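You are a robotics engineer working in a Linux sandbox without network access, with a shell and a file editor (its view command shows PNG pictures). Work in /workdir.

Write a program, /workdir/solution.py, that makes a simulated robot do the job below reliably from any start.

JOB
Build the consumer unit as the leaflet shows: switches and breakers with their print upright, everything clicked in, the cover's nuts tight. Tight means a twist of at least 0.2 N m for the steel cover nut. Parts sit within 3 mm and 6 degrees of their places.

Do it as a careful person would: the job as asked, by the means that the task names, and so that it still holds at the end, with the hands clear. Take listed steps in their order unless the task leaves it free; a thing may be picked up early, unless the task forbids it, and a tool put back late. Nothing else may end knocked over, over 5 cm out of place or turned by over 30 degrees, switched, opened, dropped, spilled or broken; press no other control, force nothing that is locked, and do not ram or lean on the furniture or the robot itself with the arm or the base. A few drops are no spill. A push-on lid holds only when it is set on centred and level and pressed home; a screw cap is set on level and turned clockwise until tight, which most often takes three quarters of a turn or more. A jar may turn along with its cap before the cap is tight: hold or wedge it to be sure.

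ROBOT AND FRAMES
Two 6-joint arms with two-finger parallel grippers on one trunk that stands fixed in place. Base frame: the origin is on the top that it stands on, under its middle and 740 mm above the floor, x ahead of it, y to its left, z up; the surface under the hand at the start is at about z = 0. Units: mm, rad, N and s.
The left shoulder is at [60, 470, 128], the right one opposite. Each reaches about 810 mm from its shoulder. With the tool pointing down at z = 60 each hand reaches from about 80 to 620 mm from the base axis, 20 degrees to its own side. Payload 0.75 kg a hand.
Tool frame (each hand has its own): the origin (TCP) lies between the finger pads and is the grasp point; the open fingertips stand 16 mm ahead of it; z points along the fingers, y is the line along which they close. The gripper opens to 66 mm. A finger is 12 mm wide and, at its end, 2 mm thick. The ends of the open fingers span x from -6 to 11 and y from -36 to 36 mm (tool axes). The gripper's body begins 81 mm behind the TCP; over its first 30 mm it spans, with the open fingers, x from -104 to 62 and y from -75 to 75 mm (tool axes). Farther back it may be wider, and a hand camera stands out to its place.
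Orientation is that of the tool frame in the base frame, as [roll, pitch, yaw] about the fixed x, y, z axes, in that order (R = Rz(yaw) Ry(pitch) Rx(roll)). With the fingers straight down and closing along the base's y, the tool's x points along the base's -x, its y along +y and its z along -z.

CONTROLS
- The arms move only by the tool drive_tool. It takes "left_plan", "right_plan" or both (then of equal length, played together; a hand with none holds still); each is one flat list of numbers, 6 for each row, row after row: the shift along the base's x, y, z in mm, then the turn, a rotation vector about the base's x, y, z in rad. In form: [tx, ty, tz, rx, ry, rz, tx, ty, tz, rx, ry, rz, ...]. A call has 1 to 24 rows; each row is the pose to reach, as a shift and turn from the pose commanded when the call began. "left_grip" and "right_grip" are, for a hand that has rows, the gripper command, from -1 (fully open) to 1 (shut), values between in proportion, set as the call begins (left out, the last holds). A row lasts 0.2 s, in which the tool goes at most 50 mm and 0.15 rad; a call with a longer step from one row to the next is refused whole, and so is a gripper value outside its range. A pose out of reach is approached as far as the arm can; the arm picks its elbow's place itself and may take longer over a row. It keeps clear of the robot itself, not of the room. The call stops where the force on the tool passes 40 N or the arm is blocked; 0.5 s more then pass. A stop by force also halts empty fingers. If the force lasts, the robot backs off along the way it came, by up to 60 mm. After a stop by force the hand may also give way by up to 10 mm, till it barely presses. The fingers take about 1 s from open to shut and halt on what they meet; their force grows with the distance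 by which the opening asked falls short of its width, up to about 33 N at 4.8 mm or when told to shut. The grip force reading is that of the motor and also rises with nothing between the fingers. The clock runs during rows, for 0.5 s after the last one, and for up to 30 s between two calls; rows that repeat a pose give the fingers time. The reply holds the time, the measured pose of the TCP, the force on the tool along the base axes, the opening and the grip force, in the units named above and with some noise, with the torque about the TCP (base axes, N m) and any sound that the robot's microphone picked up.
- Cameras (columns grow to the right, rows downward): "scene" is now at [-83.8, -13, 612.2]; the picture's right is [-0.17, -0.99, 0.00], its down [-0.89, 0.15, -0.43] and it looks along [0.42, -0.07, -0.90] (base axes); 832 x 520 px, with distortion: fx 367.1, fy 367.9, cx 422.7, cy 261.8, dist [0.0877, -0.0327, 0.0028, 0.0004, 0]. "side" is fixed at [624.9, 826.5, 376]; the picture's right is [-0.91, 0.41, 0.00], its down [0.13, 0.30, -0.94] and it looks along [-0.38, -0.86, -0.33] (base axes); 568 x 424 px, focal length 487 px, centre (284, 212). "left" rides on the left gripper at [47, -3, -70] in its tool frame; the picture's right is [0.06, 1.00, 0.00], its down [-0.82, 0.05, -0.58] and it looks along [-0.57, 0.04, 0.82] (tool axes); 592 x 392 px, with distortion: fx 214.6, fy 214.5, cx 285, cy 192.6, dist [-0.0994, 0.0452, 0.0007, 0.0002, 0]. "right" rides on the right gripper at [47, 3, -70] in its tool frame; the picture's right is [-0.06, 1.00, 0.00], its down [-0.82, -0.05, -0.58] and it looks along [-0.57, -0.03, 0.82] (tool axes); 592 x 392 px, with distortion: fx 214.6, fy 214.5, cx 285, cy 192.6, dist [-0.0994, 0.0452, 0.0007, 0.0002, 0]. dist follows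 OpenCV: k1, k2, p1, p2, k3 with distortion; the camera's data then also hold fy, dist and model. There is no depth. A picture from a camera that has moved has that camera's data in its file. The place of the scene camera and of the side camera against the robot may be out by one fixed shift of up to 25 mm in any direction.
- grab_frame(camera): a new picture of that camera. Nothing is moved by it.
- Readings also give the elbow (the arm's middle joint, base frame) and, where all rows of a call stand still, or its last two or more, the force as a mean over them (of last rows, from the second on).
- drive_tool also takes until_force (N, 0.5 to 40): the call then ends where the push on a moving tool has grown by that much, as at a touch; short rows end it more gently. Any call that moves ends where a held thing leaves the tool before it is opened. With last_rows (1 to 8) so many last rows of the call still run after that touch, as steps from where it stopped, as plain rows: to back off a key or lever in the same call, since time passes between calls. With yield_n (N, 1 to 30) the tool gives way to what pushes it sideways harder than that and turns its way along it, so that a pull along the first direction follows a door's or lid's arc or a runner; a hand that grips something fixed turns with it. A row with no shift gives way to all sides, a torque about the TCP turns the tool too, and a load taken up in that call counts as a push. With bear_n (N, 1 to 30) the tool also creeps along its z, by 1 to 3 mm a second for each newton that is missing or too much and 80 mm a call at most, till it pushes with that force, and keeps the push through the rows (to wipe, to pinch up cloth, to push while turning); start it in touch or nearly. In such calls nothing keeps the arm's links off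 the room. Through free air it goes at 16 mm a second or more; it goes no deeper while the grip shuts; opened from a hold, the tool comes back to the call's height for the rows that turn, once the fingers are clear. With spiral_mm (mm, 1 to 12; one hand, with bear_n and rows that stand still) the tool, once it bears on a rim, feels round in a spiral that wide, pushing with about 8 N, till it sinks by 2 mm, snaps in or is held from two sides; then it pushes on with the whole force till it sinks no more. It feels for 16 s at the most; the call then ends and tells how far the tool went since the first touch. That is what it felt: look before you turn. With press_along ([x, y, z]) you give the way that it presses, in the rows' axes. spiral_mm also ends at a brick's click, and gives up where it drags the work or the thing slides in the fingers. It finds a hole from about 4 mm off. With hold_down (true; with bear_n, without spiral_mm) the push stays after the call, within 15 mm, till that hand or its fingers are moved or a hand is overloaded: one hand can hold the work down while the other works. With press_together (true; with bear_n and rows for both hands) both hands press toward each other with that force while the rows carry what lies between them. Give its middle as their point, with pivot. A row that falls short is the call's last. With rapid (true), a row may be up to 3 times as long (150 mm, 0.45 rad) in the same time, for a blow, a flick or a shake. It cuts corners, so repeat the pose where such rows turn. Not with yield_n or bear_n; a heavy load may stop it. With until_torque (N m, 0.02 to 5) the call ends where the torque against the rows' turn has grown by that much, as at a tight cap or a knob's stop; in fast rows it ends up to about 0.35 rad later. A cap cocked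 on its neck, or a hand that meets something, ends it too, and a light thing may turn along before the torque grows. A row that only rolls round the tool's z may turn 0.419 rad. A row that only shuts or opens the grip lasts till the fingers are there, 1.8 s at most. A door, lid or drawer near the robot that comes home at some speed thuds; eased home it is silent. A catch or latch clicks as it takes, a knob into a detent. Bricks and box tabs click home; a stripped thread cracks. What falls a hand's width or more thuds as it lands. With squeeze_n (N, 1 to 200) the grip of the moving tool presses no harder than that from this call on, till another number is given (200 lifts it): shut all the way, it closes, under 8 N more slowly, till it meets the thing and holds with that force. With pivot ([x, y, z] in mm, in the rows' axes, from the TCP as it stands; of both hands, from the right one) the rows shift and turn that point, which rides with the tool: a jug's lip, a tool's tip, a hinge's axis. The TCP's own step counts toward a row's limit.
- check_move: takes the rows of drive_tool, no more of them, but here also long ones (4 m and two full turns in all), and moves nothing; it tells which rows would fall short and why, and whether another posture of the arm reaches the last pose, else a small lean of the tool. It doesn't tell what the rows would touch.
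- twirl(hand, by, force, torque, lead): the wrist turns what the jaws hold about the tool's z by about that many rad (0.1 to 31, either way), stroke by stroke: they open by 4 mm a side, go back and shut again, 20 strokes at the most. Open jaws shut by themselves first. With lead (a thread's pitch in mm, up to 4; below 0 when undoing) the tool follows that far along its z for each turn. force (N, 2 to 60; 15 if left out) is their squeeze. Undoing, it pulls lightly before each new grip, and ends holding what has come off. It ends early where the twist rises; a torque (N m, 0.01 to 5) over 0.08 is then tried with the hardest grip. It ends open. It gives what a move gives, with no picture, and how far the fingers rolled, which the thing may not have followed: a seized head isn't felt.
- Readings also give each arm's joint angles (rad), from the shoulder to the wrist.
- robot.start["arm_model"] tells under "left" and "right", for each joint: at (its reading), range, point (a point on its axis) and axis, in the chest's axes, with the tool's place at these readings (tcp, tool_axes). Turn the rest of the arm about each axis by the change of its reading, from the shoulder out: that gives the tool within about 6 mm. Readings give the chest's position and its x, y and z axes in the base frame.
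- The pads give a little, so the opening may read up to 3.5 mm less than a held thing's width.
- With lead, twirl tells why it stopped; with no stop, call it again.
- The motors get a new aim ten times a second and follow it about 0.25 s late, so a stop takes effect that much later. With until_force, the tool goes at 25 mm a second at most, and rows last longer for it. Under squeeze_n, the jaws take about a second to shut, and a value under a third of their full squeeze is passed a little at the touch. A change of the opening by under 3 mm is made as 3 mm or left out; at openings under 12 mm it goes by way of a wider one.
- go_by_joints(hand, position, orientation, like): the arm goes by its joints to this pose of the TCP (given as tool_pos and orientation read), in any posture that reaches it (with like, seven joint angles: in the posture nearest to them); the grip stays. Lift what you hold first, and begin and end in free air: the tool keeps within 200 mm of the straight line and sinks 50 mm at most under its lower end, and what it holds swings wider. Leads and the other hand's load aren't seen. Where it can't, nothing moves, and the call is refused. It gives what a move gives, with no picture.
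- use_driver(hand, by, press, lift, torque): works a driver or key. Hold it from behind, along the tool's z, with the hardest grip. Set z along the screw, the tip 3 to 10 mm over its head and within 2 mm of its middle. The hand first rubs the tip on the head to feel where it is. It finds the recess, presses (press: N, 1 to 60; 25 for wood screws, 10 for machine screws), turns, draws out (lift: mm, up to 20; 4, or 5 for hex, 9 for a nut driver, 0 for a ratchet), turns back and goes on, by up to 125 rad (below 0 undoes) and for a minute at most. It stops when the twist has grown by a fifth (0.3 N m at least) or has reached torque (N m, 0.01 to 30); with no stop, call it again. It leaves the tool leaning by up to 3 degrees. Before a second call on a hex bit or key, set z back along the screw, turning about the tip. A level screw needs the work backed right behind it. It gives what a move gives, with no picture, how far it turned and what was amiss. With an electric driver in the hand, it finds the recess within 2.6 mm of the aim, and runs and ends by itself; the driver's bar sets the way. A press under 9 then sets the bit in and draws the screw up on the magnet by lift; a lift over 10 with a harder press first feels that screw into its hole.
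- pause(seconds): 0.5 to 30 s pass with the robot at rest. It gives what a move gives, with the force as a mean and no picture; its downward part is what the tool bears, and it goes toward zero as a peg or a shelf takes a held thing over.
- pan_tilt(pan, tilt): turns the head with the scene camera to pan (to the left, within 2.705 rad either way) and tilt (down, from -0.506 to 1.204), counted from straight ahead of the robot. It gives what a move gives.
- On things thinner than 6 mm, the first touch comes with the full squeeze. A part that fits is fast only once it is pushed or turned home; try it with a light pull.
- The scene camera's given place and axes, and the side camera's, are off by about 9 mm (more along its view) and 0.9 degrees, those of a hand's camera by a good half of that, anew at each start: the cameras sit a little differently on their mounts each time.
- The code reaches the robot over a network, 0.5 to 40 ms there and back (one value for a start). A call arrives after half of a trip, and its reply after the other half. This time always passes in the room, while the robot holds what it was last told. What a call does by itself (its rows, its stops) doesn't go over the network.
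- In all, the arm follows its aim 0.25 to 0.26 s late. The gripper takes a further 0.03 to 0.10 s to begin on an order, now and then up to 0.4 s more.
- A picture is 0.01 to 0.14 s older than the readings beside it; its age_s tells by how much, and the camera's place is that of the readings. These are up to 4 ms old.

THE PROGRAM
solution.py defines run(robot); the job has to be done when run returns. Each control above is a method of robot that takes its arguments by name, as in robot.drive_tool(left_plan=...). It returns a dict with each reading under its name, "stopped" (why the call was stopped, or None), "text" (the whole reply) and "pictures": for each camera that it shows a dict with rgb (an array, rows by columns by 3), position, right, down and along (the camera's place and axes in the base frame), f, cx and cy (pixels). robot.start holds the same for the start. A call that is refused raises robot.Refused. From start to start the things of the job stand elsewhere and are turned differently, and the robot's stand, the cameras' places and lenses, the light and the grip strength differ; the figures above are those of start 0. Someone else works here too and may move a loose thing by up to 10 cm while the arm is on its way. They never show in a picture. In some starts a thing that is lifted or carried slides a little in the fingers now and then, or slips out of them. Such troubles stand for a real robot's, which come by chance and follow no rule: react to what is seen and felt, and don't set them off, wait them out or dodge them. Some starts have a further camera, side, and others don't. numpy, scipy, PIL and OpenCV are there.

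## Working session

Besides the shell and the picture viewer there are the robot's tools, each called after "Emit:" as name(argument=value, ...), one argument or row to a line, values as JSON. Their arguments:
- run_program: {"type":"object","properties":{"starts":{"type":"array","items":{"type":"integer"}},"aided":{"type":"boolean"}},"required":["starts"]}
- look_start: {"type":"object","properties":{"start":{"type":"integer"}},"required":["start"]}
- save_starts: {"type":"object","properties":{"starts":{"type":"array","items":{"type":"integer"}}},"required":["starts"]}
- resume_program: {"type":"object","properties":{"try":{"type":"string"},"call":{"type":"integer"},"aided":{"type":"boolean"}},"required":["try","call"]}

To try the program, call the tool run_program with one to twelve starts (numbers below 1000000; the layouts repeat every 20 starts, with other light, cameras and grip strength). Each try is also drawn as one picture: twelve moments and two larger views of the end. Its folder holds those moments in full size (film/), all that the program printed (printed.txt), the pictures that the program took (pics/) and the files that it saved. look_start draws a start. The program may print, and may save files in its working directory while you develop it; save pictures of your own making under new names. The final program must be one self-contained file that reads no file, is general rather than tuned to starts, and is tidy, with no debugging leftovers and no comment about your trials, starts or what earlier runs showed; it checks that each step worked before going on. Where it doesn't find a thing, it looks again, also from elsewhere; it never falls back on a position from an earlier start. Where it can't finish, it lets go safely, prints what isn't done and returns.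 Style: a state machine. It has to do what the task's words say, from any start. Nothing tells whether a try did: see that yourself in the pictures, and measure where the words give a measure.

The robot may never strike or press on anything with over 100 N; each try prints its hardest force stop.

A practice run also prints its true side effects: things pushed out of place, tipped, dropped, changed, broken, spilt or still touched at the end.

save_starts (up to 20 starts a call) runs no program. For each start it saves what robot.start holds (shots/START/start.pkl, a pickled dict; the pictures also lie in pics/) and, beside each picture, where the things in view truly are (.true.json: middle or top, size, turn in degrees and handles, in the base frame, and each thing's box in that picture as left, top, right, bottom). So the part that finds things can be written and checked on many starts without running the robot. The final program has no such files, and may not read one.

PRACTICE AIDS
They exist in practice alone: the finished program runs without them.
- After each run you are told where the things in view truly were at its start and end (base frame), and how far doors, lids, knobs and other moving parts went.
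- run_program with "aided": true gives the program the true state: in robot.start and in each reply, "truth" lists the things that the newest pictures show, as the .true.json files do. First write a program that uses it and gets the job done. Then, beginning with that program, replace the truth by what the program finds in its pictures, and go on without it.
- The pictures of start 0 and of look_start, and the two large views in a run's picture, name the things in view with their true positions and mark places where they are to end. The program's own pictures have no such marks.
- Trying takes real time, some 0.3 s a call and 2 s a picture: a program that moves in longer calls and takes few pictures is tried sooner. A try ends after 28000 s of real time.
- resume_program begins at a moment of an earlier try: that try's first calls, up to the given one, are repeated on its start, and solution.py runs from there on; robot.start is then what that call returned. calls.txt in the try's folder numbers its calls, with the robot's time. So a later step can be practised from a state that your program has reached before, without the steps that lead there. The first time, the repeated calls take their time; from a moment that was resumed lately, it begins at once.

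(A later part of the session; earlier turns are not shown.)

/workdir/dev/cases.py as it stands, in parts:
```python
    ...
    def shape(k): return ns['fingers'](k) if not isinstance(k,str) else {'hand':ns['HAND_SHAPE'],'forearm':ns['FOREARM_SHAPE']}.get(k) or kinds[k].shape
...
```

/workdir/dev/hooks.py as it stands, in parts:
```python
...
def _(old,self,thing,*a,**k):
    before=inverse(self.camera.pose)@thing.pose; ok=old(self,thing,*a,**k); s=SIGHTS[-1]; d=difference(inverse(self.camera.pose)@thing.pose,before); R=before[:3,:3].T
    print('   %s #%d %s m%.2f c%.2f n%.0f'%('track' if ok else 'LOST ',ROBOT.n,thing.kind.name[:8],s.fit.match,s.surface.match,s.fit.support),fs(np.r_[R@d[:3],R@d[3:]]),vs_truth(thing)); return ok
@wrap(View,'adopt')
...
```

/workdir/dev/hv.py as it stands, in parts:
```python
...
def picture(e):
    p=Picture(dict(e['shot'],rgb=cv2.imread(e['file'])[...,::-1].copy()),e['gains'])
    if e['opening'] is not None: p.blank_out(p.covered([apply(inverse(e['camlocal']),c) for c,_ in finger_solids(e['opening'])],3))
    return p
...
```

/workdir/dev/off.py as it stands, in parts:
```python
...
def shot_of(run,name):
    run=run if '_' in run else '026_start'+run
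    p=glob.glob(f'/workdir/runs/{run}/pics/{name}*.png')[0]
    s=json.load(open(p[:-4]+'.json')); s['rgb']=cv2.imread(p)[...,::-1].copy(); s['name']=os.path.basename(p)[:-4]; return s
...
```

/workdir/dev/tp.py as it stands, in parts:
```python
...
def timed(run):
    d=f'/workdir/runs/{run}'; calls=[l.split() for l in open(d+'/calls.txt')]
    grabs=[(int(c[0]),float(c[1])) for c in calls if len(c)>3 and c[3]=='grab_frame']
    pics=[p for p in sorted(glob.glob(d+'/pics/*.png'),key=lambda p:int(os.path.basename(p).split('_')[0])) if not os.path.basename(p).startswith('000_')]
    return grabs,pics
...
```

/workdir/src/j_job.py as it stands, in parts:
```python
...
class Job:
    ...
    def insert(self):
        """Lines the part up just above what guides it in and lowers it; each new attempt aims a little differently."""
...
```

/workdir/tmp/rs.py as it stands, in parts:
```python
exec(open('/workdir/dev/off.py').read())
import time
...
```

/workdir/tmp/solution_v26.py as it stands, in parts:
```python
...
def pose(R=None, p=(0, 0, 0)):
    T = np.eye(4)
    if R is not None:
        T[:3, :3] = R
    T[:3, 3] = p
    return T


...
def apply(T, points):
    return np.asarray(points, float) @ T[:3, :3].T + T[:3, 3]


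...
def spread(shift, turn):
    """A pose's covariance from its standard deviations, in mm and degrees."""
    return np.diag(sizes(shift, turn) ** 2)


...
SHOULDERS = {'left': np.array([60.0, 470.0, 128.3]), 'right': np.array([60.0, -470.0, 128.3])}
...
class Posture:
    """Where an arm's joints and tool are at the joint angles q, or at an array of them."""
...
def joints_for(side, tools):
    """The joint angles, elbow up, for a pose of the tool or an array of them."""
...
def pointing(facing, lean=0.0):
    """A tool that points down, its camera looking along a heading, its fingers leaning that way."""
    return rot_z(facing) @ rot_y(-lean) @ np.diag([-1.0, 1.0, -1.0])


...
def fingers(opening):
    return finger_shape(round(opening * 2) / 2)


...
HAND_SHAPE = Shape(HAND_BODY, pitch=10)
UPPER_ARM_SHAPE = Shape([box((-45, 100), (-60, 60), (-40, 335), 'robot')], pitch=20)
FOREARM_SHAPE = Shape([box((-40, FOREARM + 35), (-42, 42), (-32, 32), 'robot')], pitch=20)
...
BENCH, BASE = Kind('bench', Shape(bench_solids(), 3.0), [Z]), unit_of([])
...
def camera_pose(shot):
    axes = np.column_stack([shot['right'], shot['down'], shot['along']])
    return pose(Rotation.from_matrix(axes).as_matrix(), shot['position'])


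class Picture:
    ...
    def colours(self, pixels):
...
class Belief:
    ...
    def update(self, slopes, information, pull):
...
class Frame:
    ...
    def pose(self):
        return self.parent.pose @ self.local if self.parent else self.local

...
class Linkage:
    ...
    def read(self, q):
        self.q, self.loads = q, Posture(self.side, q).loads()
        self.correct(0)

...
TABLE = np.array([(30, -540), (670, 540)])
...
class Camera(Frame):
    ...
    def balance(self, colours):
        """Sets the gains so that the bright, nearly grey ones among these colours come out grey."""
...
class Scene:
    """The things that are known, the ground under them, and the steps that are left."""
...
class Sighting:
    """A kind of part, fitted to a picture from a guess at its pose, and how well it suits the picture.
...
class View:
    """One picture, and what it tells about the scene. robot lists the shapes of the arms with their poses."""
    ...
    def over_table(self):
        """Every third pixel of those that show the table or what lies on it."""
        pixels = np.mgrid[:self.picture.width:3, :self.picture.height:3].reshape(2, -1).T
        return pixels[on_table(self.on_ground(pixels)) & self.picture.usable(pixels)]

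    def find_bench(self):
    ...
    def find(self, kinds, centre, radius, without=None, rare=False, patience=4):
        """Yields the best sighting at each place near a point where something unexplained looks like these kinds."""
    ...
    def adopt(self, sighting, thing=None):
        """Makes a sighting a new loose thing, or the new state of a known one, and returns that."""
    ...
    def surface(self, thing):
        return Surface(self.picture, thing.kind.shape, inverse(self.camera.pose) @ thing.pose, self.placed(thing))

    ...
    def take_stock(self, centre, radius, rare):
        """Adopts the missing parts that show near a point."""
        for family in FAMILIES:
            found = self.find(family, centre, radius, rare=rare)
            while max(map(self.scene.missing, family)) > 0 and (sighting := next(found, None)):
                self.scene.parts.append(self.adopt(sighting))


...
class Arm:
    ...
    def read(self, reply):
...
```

```bash
cd /workdir; cat dev/tp.py; cat dev/tq.py; cut -c1-110 runs/028_start217/calls.txt | head -5; grep -c . runs/028_start217/calls.txt; grep grab runs/028_start217/calls.txt | awk '{print $1,$2,$3,$NF}' | tr '\n' ';' | cut -c1-3000
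```

```text
"""tp.py RUN t0 t1 [cols] [scale] [max]: montage of the pictures a run took between two times -> tmp/v.png"""
import sys,glob,os,cv2,numpy as np
def timed(run):
    d=f'/workdir/runs/{run}'; calls=[l.split() for l in open(d+'/calls.txt')]
    grabs=[(int(c[0]),float(c[1])) for c in calls if len(c)>3 and c[3]=='grab_frame']
    pics=[p for p in sorted(glob.glob(d+'/pics/*.png'),key=lambda p:int(os.path.basename(p).split('_')[0])) if not os.path.basename(p).startswith('000_')]
    return grabs,pics
def montage(items,cols,sc,out='/workdir/tmp/v.png'):
    tiles=[]
    for label,im in items:
        im=cv2.resize(im,(int(592*sc),int(392*sc)),interpolation=cv2.INTER_AREA if sc<1 else cv2.INTER_CUBIC)
        cv2.putText(im,label,(4,16),0,.5,(0,0,0),3); cv2.putText(im,label,(4,16),0,.5,(0,255,255),1); tiles.append(im)
    tiles+=[np.zeros_like(tiles[0])]*(-len(tiles)%cols)
    cv2.imwrite(out,np.vstack([np.hstack(tiles[i:i+cols]) for i in range(0,len(tiles),cols)]))
if __name__=='__main__':
    a=sys.argv; grabs,pics=timed(a[1]); cols=int(a[4]) if len(a)>4 else 3; sc=float(a[5]) if len(a)>5 else .85; mx=int(a[6]) if len(a)>6 else 12
    print(len(grabs),len(pics))
    sel=[(f'#{n} {t:.0f}s {os.path.basename(p)[:-4]}',p) for (n,t),p in zip(grabs,pics) if float(a[2])<=t<=float(a[3])]
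    if len(sel)>mx: sel=[sel[int(i)] for i in np.linspace(0,len(sel)-1,mx)]
    print([s[0] for s in sel]); montage([(l,cv2.imread(p)) for l,p in sel],cols,sc)
"""tq.py cols scale RUN:t:n ...: the last n pictures up to time t of each -> tmp/v.png"""
import sys,os,cv2; sys.path.insert(0,'/workdir/dev'); import tp
items=[]
for a in sys.argv[3:]:
    run,t,n=a.split(':'); g,p=tp.timed(run if '_' in run else os.environ.get('RUN','026')+'_start'+run)
    items+=[(f'{run[-3:]} {tt:.0f}s {os.path.basename(q)[:-4]}',cv2.imread(q)) for (k,tt),q in zip(g,p) if tt<=float(t)+.7][-int(n):]
tp.montage(items,int(sys.argv[1]),float(sys.argv[2]))
1 1.3 s go_by_joints
2 3.6 s go_by_joints
3 4.7 s pan_tilt
4 4.7 s grab_frame
5 13.9 s drive_tool
225
4 4.7 s grab_frame;6 13.9 s grab_frame;9 21.3 s grab_frame;12 31.0 s grab_frame;14 37.8 s grab_frame;17 41.5 s grab_frame;20 43.9 s grab_frame;25 49.8 s grab_frame;27 53.2 s grab_frame;32 61.6 s grab_frame;35 66.5 s grab_frame;37 70.1 s grab_frame;40 73.4 s grab_frame;42 74.9 s grab_frame;46 79.9 s grab_frame;48 83.1 s grab_frame;50 86.1 s grab_frame;57 91.9 s grab_frame;64 97.6 s grab_frame;76 110.9 s grab_frame;78 115.3 s grab_frame;79 116.0 s grab_frame;83 125.1 s grab_frame;85 127.0 s grab_frame;89 137.3 s grab_frame;92 143.6 s grab_frame;94 145.1 s grab_frame;96 147.1 s grab_frame;98 150.1 s grab_frame;100 152.9 s grab_frame;102 155.8 s grab_frame;104 159.0 s grab_frame;106 162.2 s grab_frame;109 168.4 s grab_frame;112 177.1 s grab_frame;114 179.7 s grab_frame;116 181.9 s grab_frame;118 185.2 s grab_frame;120 188.2 s grab_frame;122 190.3 s grab_frame;124 195.3 s grab_frame;127 204.2 s grab_frame;129 207.0 s grab_frame;131 211.3 s grab_frame;133 215.7 s grab_frame;135 218.5 s grab_frame;137 221.1 s grab_frame;140 227.3 s grab_frame;142 228.8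 s grab_frame;144 230.6 s grab_frame;146 233.7 s grab_frame;148 236.5 s grab_frame;150 239.3 s grab_frame;152 242.6 s grab_frame;154 245.8 s grab_frame;156 250.0 s grab_frame;159 258.4 s grab_frame;161 261.0 s grab_frame;163 263.2 s grab_frame;165 266.4 s grab_frame;167 269.4 s grab_frame;169 271.4 s grab_frame;171 276.3 s grab_frame;174 286.0 s grab_frame;176 288.9 s grab_frame;178 294.5 s grab_frame;180 299.6 s grab_frame;182 302.3 s grab_frame;184 304.9 s grab_frame;187 312.9 s grab_frame;189 314.4 s grab_frame;191 316.4 s grab_frame;193 319.4 s grab_frame;195 322.3 s grab_frame;197 325.1 s grab_frame;199 328.3 s grab_frame;201 331.6 s grab_frame;203 337.1 s grab_frame;206 345.4 s grab_frame;208 348.1 s grab_frame;210 350.3 s grab_frame;212 353.4 s grab_frame;214 356.4 s grab_frame;216 358.3 s grab_frame;218 363.1 s grab_frame;221 372.5 s grab_frame;224 382.3 s grab_frame;
```

View /workdir/runs/028_start217/film.png

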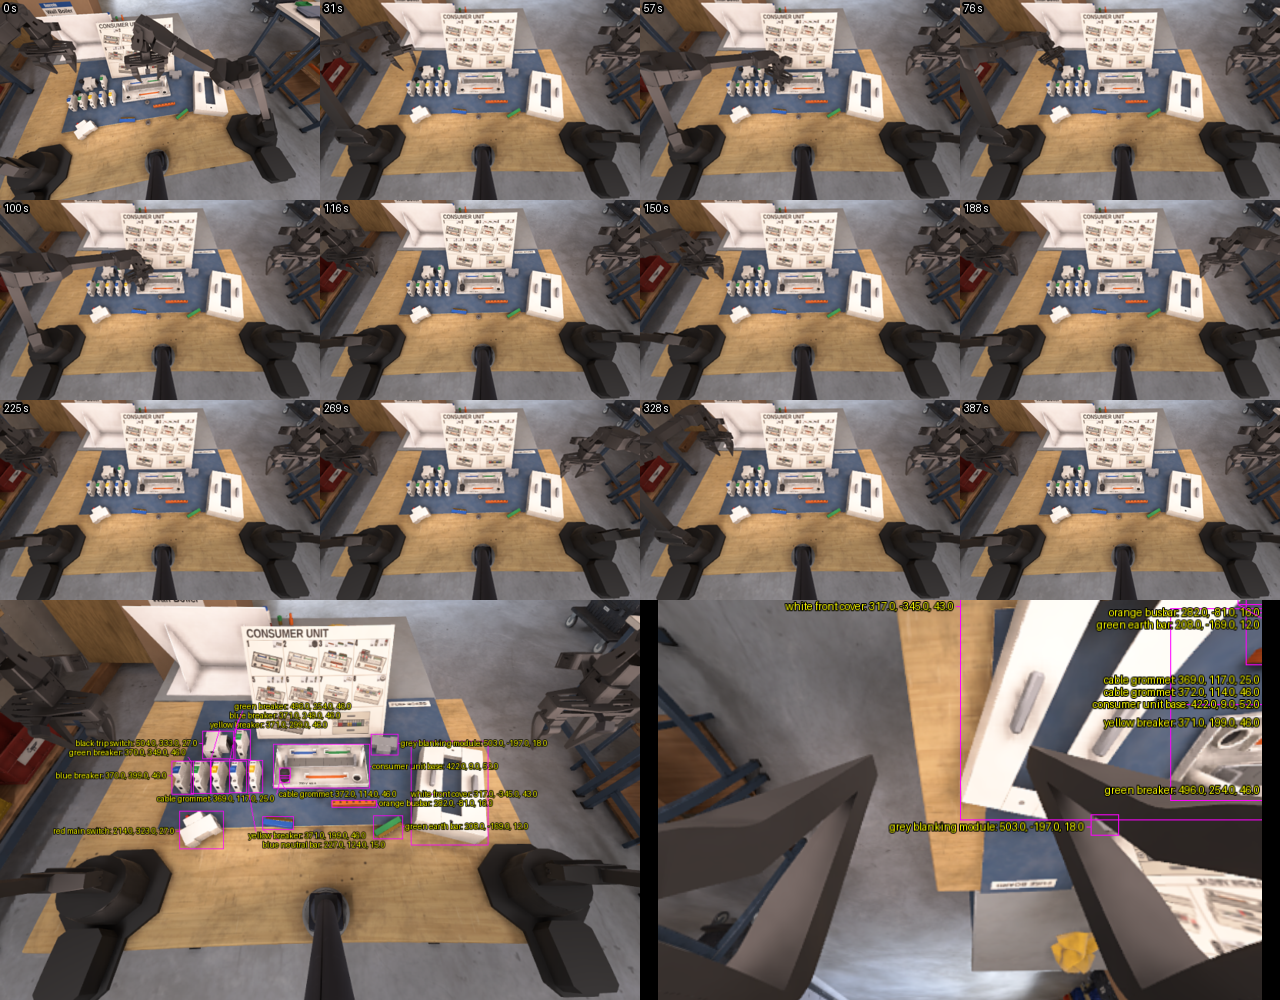

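```bash
cd /workdir; python3 dev/tp.py 028_start217 49 126 4 0.67 16; sed -n '28,32p;43,79p' runs/028_start217/calls.txt | cut -c1-100 | tr '\n' ';'
```

```text
87 87
['#25 50s 031_left', '#27 53s 033_left', '#32 62s 039_scene', '#35 66s 042_left', '#37 70s 045_left', '#40 73s 048_left', '#42 75s 050_left', '#46 80s 055_left', '#48 83s 058_left', '#50 86s 060_left', '#57 92s 068_left', '#64 98s 076_left', '#76 111s 091_left', '#78 115s 093_scene', '#79 116s 094_scene', '#83 125s 099_left']
28 56.6 s drive_tool;29 57.4 s drive_tool;30 58.1 s go_by_joints;31 61.6 s drive_tool;32 61.6 s grab_frame;43 75.8 s drive_tool;44 77.0 s drive_tool;45 79.9 s drive_tool;46 79.9 s grab_frame;47 83.1 s drive_tool;48 83.1 s grab_frame;49 86.1 s drive_tool;50 86.1 s grab_frame;51 87.3 s drive_tool;52 88.2 s drive_tool;53 89.1 s drive_tool;54 90.1 s drive_tool;55 91.0 s drive_tool;56 91.9 s drive_tool;57 91.9 s grab_frame;58 93.0 s drive_tool;59 94.0 s drive_tool;60 94.9 s drive_tool;61 95.8 s drive_tool;62 96.7 s drive_tool;63 97.6 s drive_tool;64 97.6 s grab_frame;65 98.7 s drive_tool;66 99.6 s drive_tool;67 100.5 s drive_tool;68 101.5 s drive_tool;69 102.4 s drive_tool;70 103.3 s drive_tool;71 105.0 s drive_tool;72 106.5 s drive_tool;73 107.7 s drive_tool;74 108.6 s drive_tool;75 110.9 s drive_tool;76 110.9 s grab_frame;77 115.3 s drive_tool;78 115.3 s grab_frame;79 116.0 s grab_frame;
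```

View /workdir/tmp/v.png

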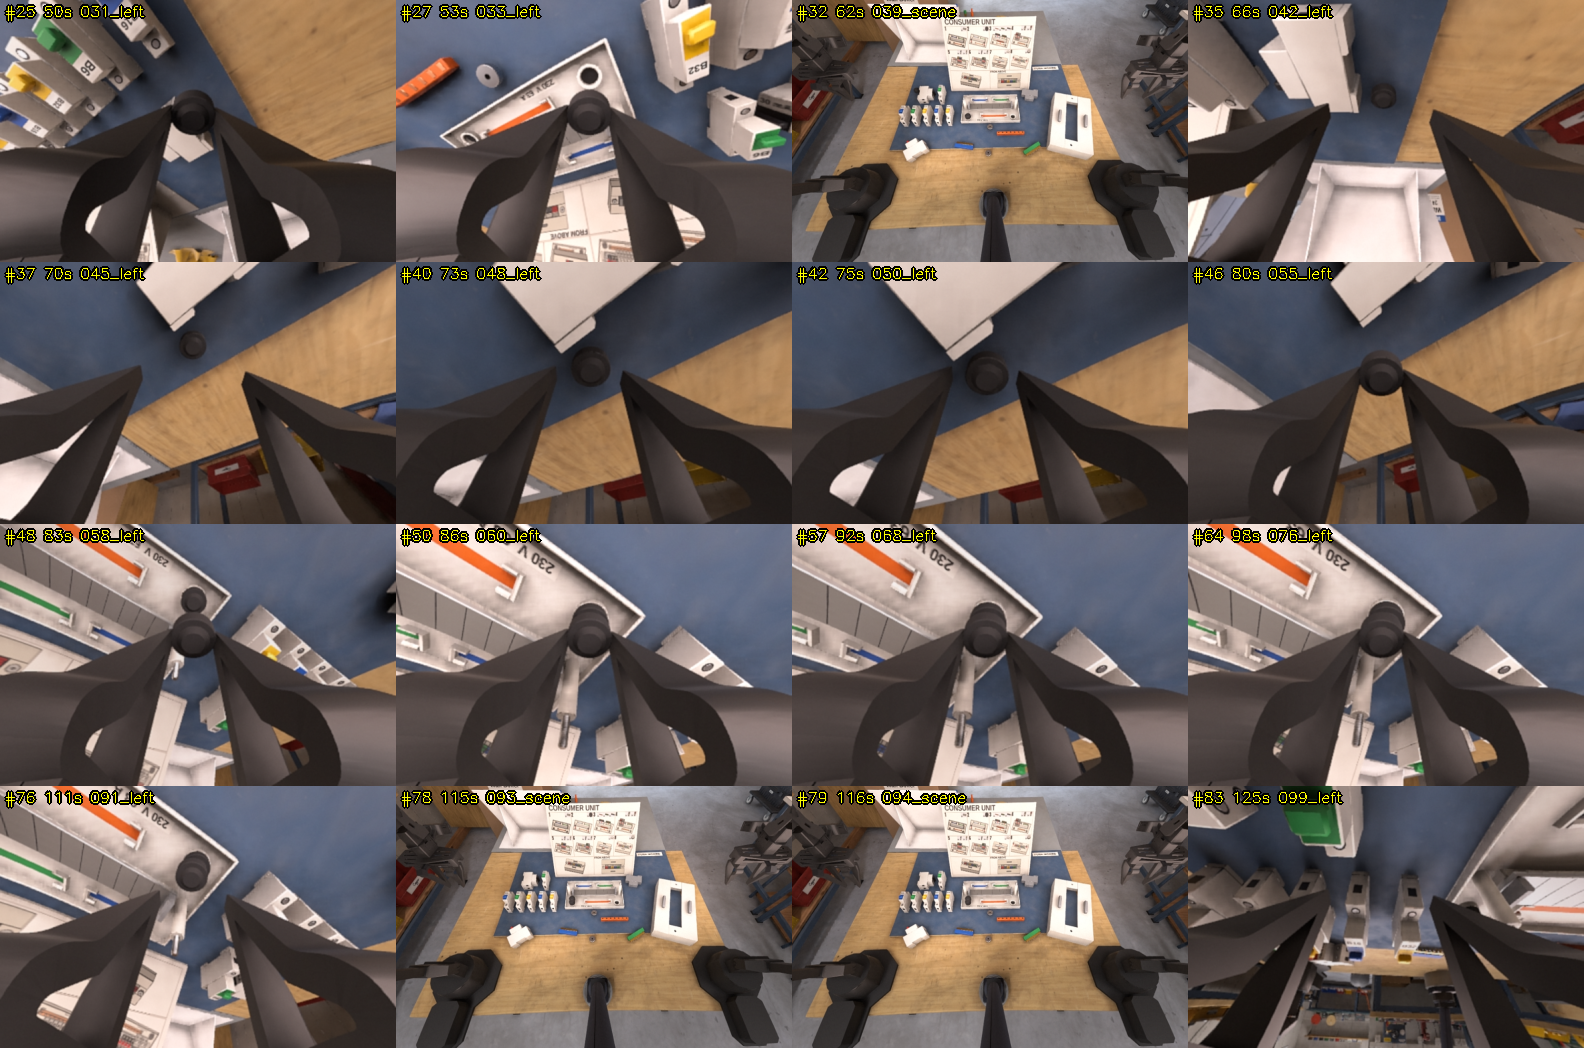

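```bash
cd /workdir; python3 dev/tp.py 028_start224 0 260 5 0.54 30; grep -c . runs/028_start224/calls.txt; python3 - <<'EOF'
import sys; sys.path.insert(0,'dev'); import tp,os
g,p=tp.timed('028_start224'); print(' '.join(f'{t:.0f}:{os.path.basename(q)[:-4]}' for (n,t),q in zip(g,p)))
EOF
```

```text
100 100
['#4 4s 004_scene', '#6 13s 007_left', '#12 27s 015_left', '#17 33s 021_left', '#19 35s 023_left', '#25 43s 030_left', '#32 52s 039_left', '#40 63s 048_scene', '#43 74s 052_right', '#48 82s 058_scene', '#53 96s 064_left', '#56 104s 068_right', '#60 110s 073_right', '#64 117s 078_right', '#68 124s 083_right', '#70 127s 085_right', '#74 136s 090_right', '#79 147s 096_left', '#84 159s 102_right', '#86 161s 105_right', '#91 174s 111_left', '#96 187s 117_right', '#98 190s 119_right', '#102 204s 123_left', '#107 215s 129_right', '#111 220s 134_right', '#113 222s 136_right', '#117 236s 141_right', '#121 243s 145_right', '#126 256s 151_left']
260
4:004_scene 13:007_left 20:011_right 27:015_left 29:017_left 33:021_left 35:023_left 40:028_left 43:030_left 46:033_left 52:039_left 60:046_left 63:048_scene 74:052_right 76:054_right 82:058_scene 94:062_left 96:064_left 104:068_right 106:070_right 110:073_right 113:075_right 117:078_right 120:080_right 124:083_right 127:085_right 133:088_right 136:090_right 145:094_left 147:096_left 156:100_right 159:102_right 161:105_right 169:108_left 174:111_left 177:113_left 187:117_right 190:119_right 195:121_scene 204:123_left 207:126_left 215:129_right 217:131_right 220:134_right 222:136_right 232:139_right 236:141_right 239:143_right 243:145_right 252:149_left 256:151_left 261:154_scene 270:156_left 288:159_left 296:162_right 300:165_right 302:167_right 307:172_right 310:174_right 321:181_right 325:184_right 348:188_left 363:191_scene 370:193_right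 374:195_right 392:199_left 396:202_left 398:204_left 410:218_left 414:221_left 419:223_scene 427:225_right 438:229_left 447:233_left 450:235_left 462:239_right 469:243_scene 479:245_left 481:247_left 489:250_right 492:252_right 495:255_right 501:258_left 504:260_left 506:262_left 509:264_left 514:266_left 518:268_left 521:270_left 524:273_left 529:275_left 537:278_right 540:280_right 542:282_right 546:284_right 551:286_right 556:289_right 562:291_right 574:294_left 582:297_right
```

View /workdir/tmp/v.png

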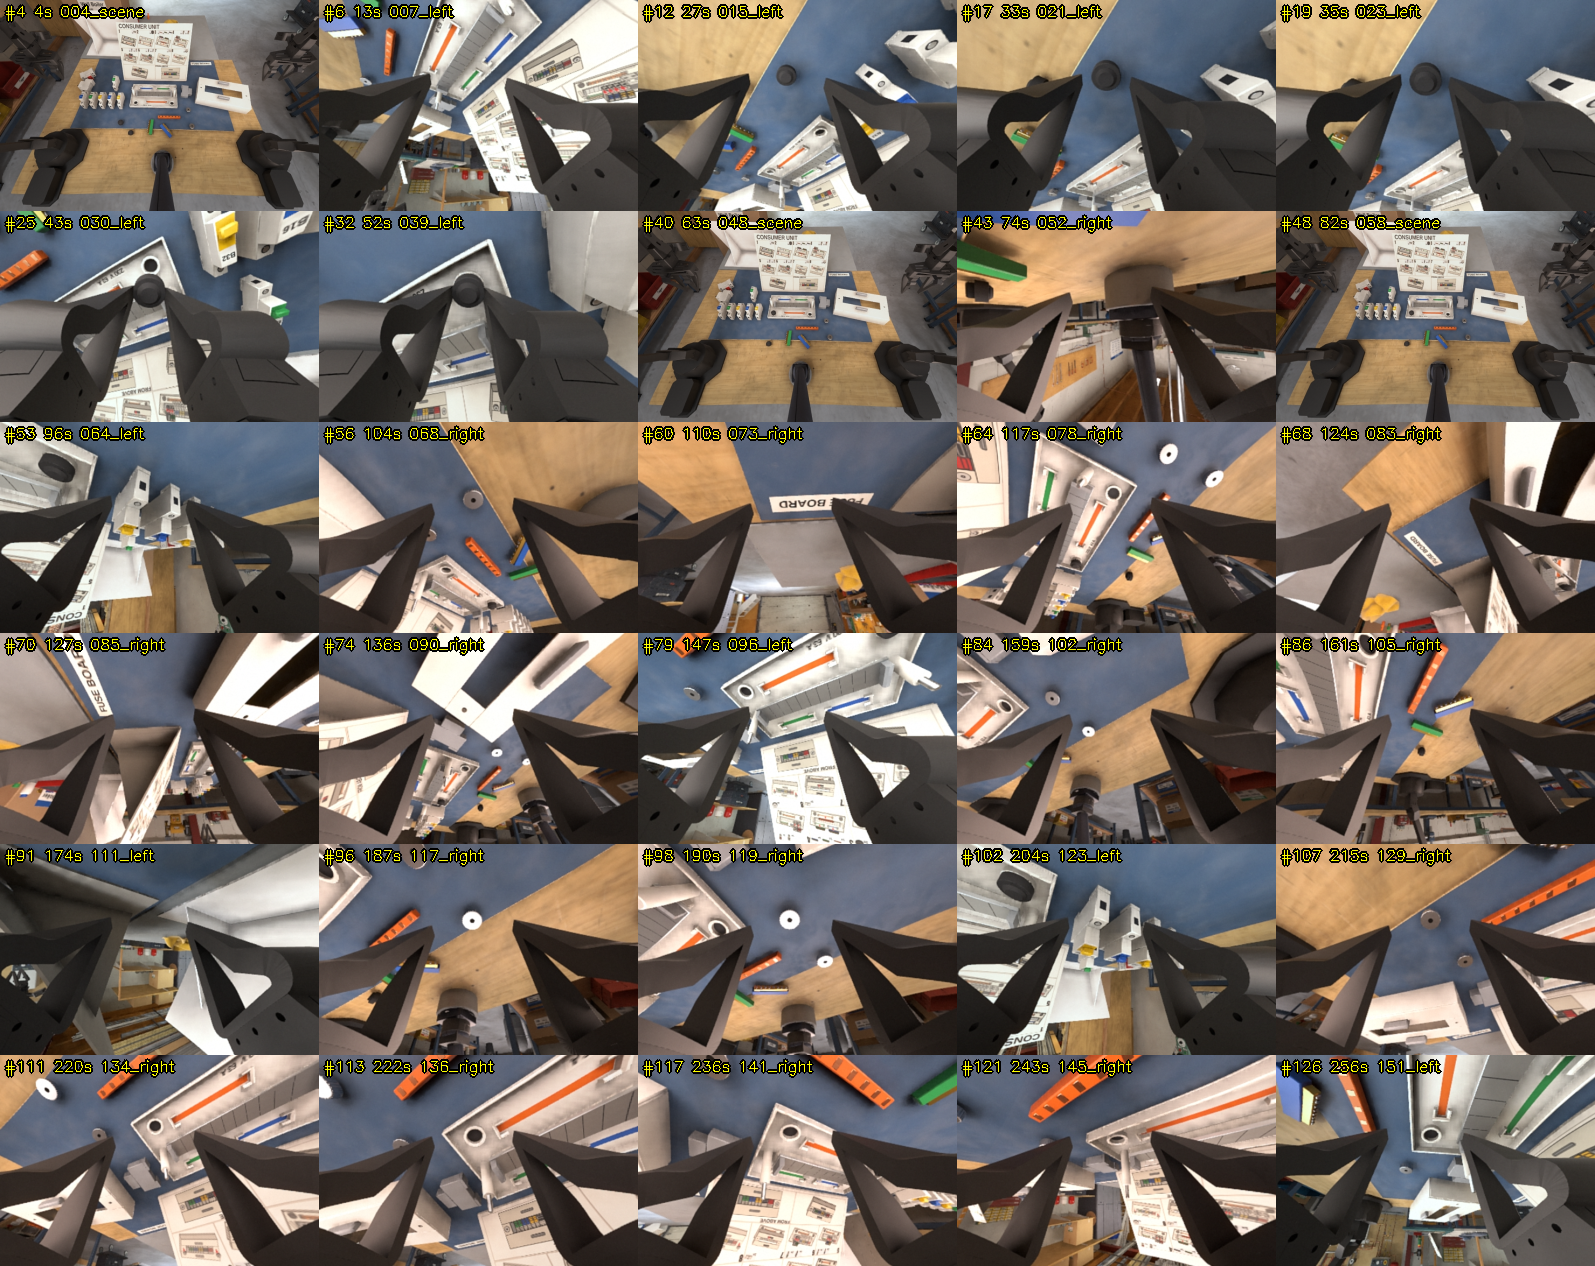

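```bash
cd /workdir; export OMP_NUM_THREADS=1 OPENBLAS_NUM_THREADS=1; cat > tmp/hs.py <<'EOF'
"""head search offline: hs.py RUN"""
exec(open('/workdir/dev/off.py').read())
if 'OLD' in os.environ:
    ns={}; exec(open('/workdir/tmp/solution_v26.py').read(),ns); globals().update(ns)
np.set_printoptions(suppress=True,precision=1)
def head_view(run,name='004'):
    shot=shot_of(run,name); sc=Scene(); head=Camera(sc.belief,'scene',camera_pose(shot),spread(16,1))
    robot=[]
    for side in SHOULDERS:
        p=Posture(side,joints_for(side,pose(pointing(0),SHOULDERS[side]*(5,1,1.8))))
        robot+=[(HAND_SHAPE,p.tool),(fingers(66),p.tool),(FOREARM_SHAPE,pose(p.forearm,p.elbow)),(UPPER_ARM_SHAPE,pose(p.upper_arm,p.shoulder))]
    v=View(sc,head,shot,robot); head.balance(v.picture.colours(v.over_table())); v=View(sc,head,shot,robot)
    sc.bench=v.adopt(v.find_bench()); sc.base=v.adopt(next(v.find([BASE],TABLE.mean(0),620)))
    return sc,v
if __name__=='__main__':
    sc,v=head_view(sys.argv[1])
    init=Sighting.__init__
    def new(s,view,kind,guess,*a,**k):
        init(s,view,kind,guess,*a,**k)
        if kind.round: print('    try',kind.name,apply(guess,kind.shape.middle),'z',guess[2,2].round(1),'->',apply(s.pose,kind.shape.middle),'z',s.pose[2,2].round(1),'m%.2f c%.2f n%.0f'%(s.fit.match,s.surface.match,s.fit.support),s.good,'merit %.0f'%s.merit)
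    Sighting.__init__=new
    v.take_stock(TABLE.mean(0),620,False)
    for p in sc.parts: print(p.kind.name,p.middle)
    im=v.shot['rgb'][...,::-1]; cv2.imwrite('/workdir/tmp/v.png',cv2.resize(im[250:420,260:560],None,fx=5,fy=5,interpolation=cv2.INTER_CUBIC))
EOF
python3 tmp/hs.py 028_start224 | grep -E "grommet|nut"; echo OLD; OLD=1 python3 tmp/hs.py 028_start224 | grep -E "^(grommet|nut)"
```

```text
    try grommet [214.  224.   23.1] z 0.0 -> [211.7 225.4  23.4] z -0.0 m0.94 c0.94 n25 True merit 2888
    try grommet [214.  228.   19.5] z 1.0 -> [212.5 226.   19.5] z 1.0 m0.96 c0.90 n27 True merit 4481
    try grommet [214.  224.   23.1] z 0.0 -> [212.3 225.4  23.5] z -0.0 m0.94 c0.94 n19 True merit 1728
    try nut [214.  224.   16.6] z 1.0 -> [214.4 227.5  16.7] z 1.0 m0.53 c0.91 n31 False merit 45
    try grommet [210.  224.   23.1] z 0.0 -> [211.5 224.8  23.5] z 0.0 m0.92 c0.94 n25 True merit 2407
    try grommet [210.  224.   23.1] z 0.0 -> [212.3 225.1  23.3] z -0.0 m0.94 c0.94 n25 True merit 1836
    try grommet [210.  224.   23.1] z 0.0 -> [212.3 225.2  23.5] z 0.0 m0.94 c0.93 n23 True merit 2271
    try nut [162.  164.    7.6] z 1.0 -> [159.9 166.4   8.2] z 1.0 m0.06 c0.91 n31 False merit 0
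    try nut [ 190.  -156.    15.7] z 1.0 -> [ 191.8 -155.5   20.3] z 0.9 m1.00 c0.94 n54 True merit 3701
    try grommet [ 190.  -156.    18.4] z 1.0 -> [ 190.7 -155.9   15.2] z 1.0 m0.88 c0.64 n34 True merit 815
    try nut [ 286.  -148.    16.6] z 1.0 -> [ 284.9 -147.4   16.7] z 1.0 m1.00 c0.95 n35 True merit 9477
    try grommet [70.   8.  14.1] z 0.0 -> [62.  20.8 14.3] z 0.0 m0.64 c0.91 n14 False merit 390
    try grommet [70.   4.  14.1] z 0.0 -> [62.  18.4 14.3] z 0.0 m0.56 c0.95 n14 False merit 441
    try grommet [66.  20.  14.1] z 0.0 -> [60.3 25.2 14.1] z -0.0 m0.69 c0.88 n15 False merit 576
    try grommet [70.  -4.  14.1] z 0.0 -> [65.9 -2.6 13.9] z -0.0 m0.45 c0.93 n12 False merit 336
    try grommet [66.  20.  14.1] z 0.0 -> [54.3 25.9 14.3] z -0.0 m0.67 c0.92 n17 False merit 1144
    try grommet [62.  28.  14.1] z 0.0 -> [59.6 25.9 14.1] z -0.0 m0.69 c0.88 n15 False merit 547
    try grommet [62.  28.  14.1] z 0.0 -> [53.7 26.6 14.4] z 0.0 m0.71 c0.91 n19 True merit 804
grommet [212.5 226.   19.5]
nut [ 192.5 -155.2   18.9]
nut [ 284.9 -147.3   16.6]
grommet [53.8 26.6 14.1]
OLD
grommet [212.4 225.5  19.5]
nut [ 190.8 -154.8   18.1]
nut [ 284.9 -147.4   16.6]
```

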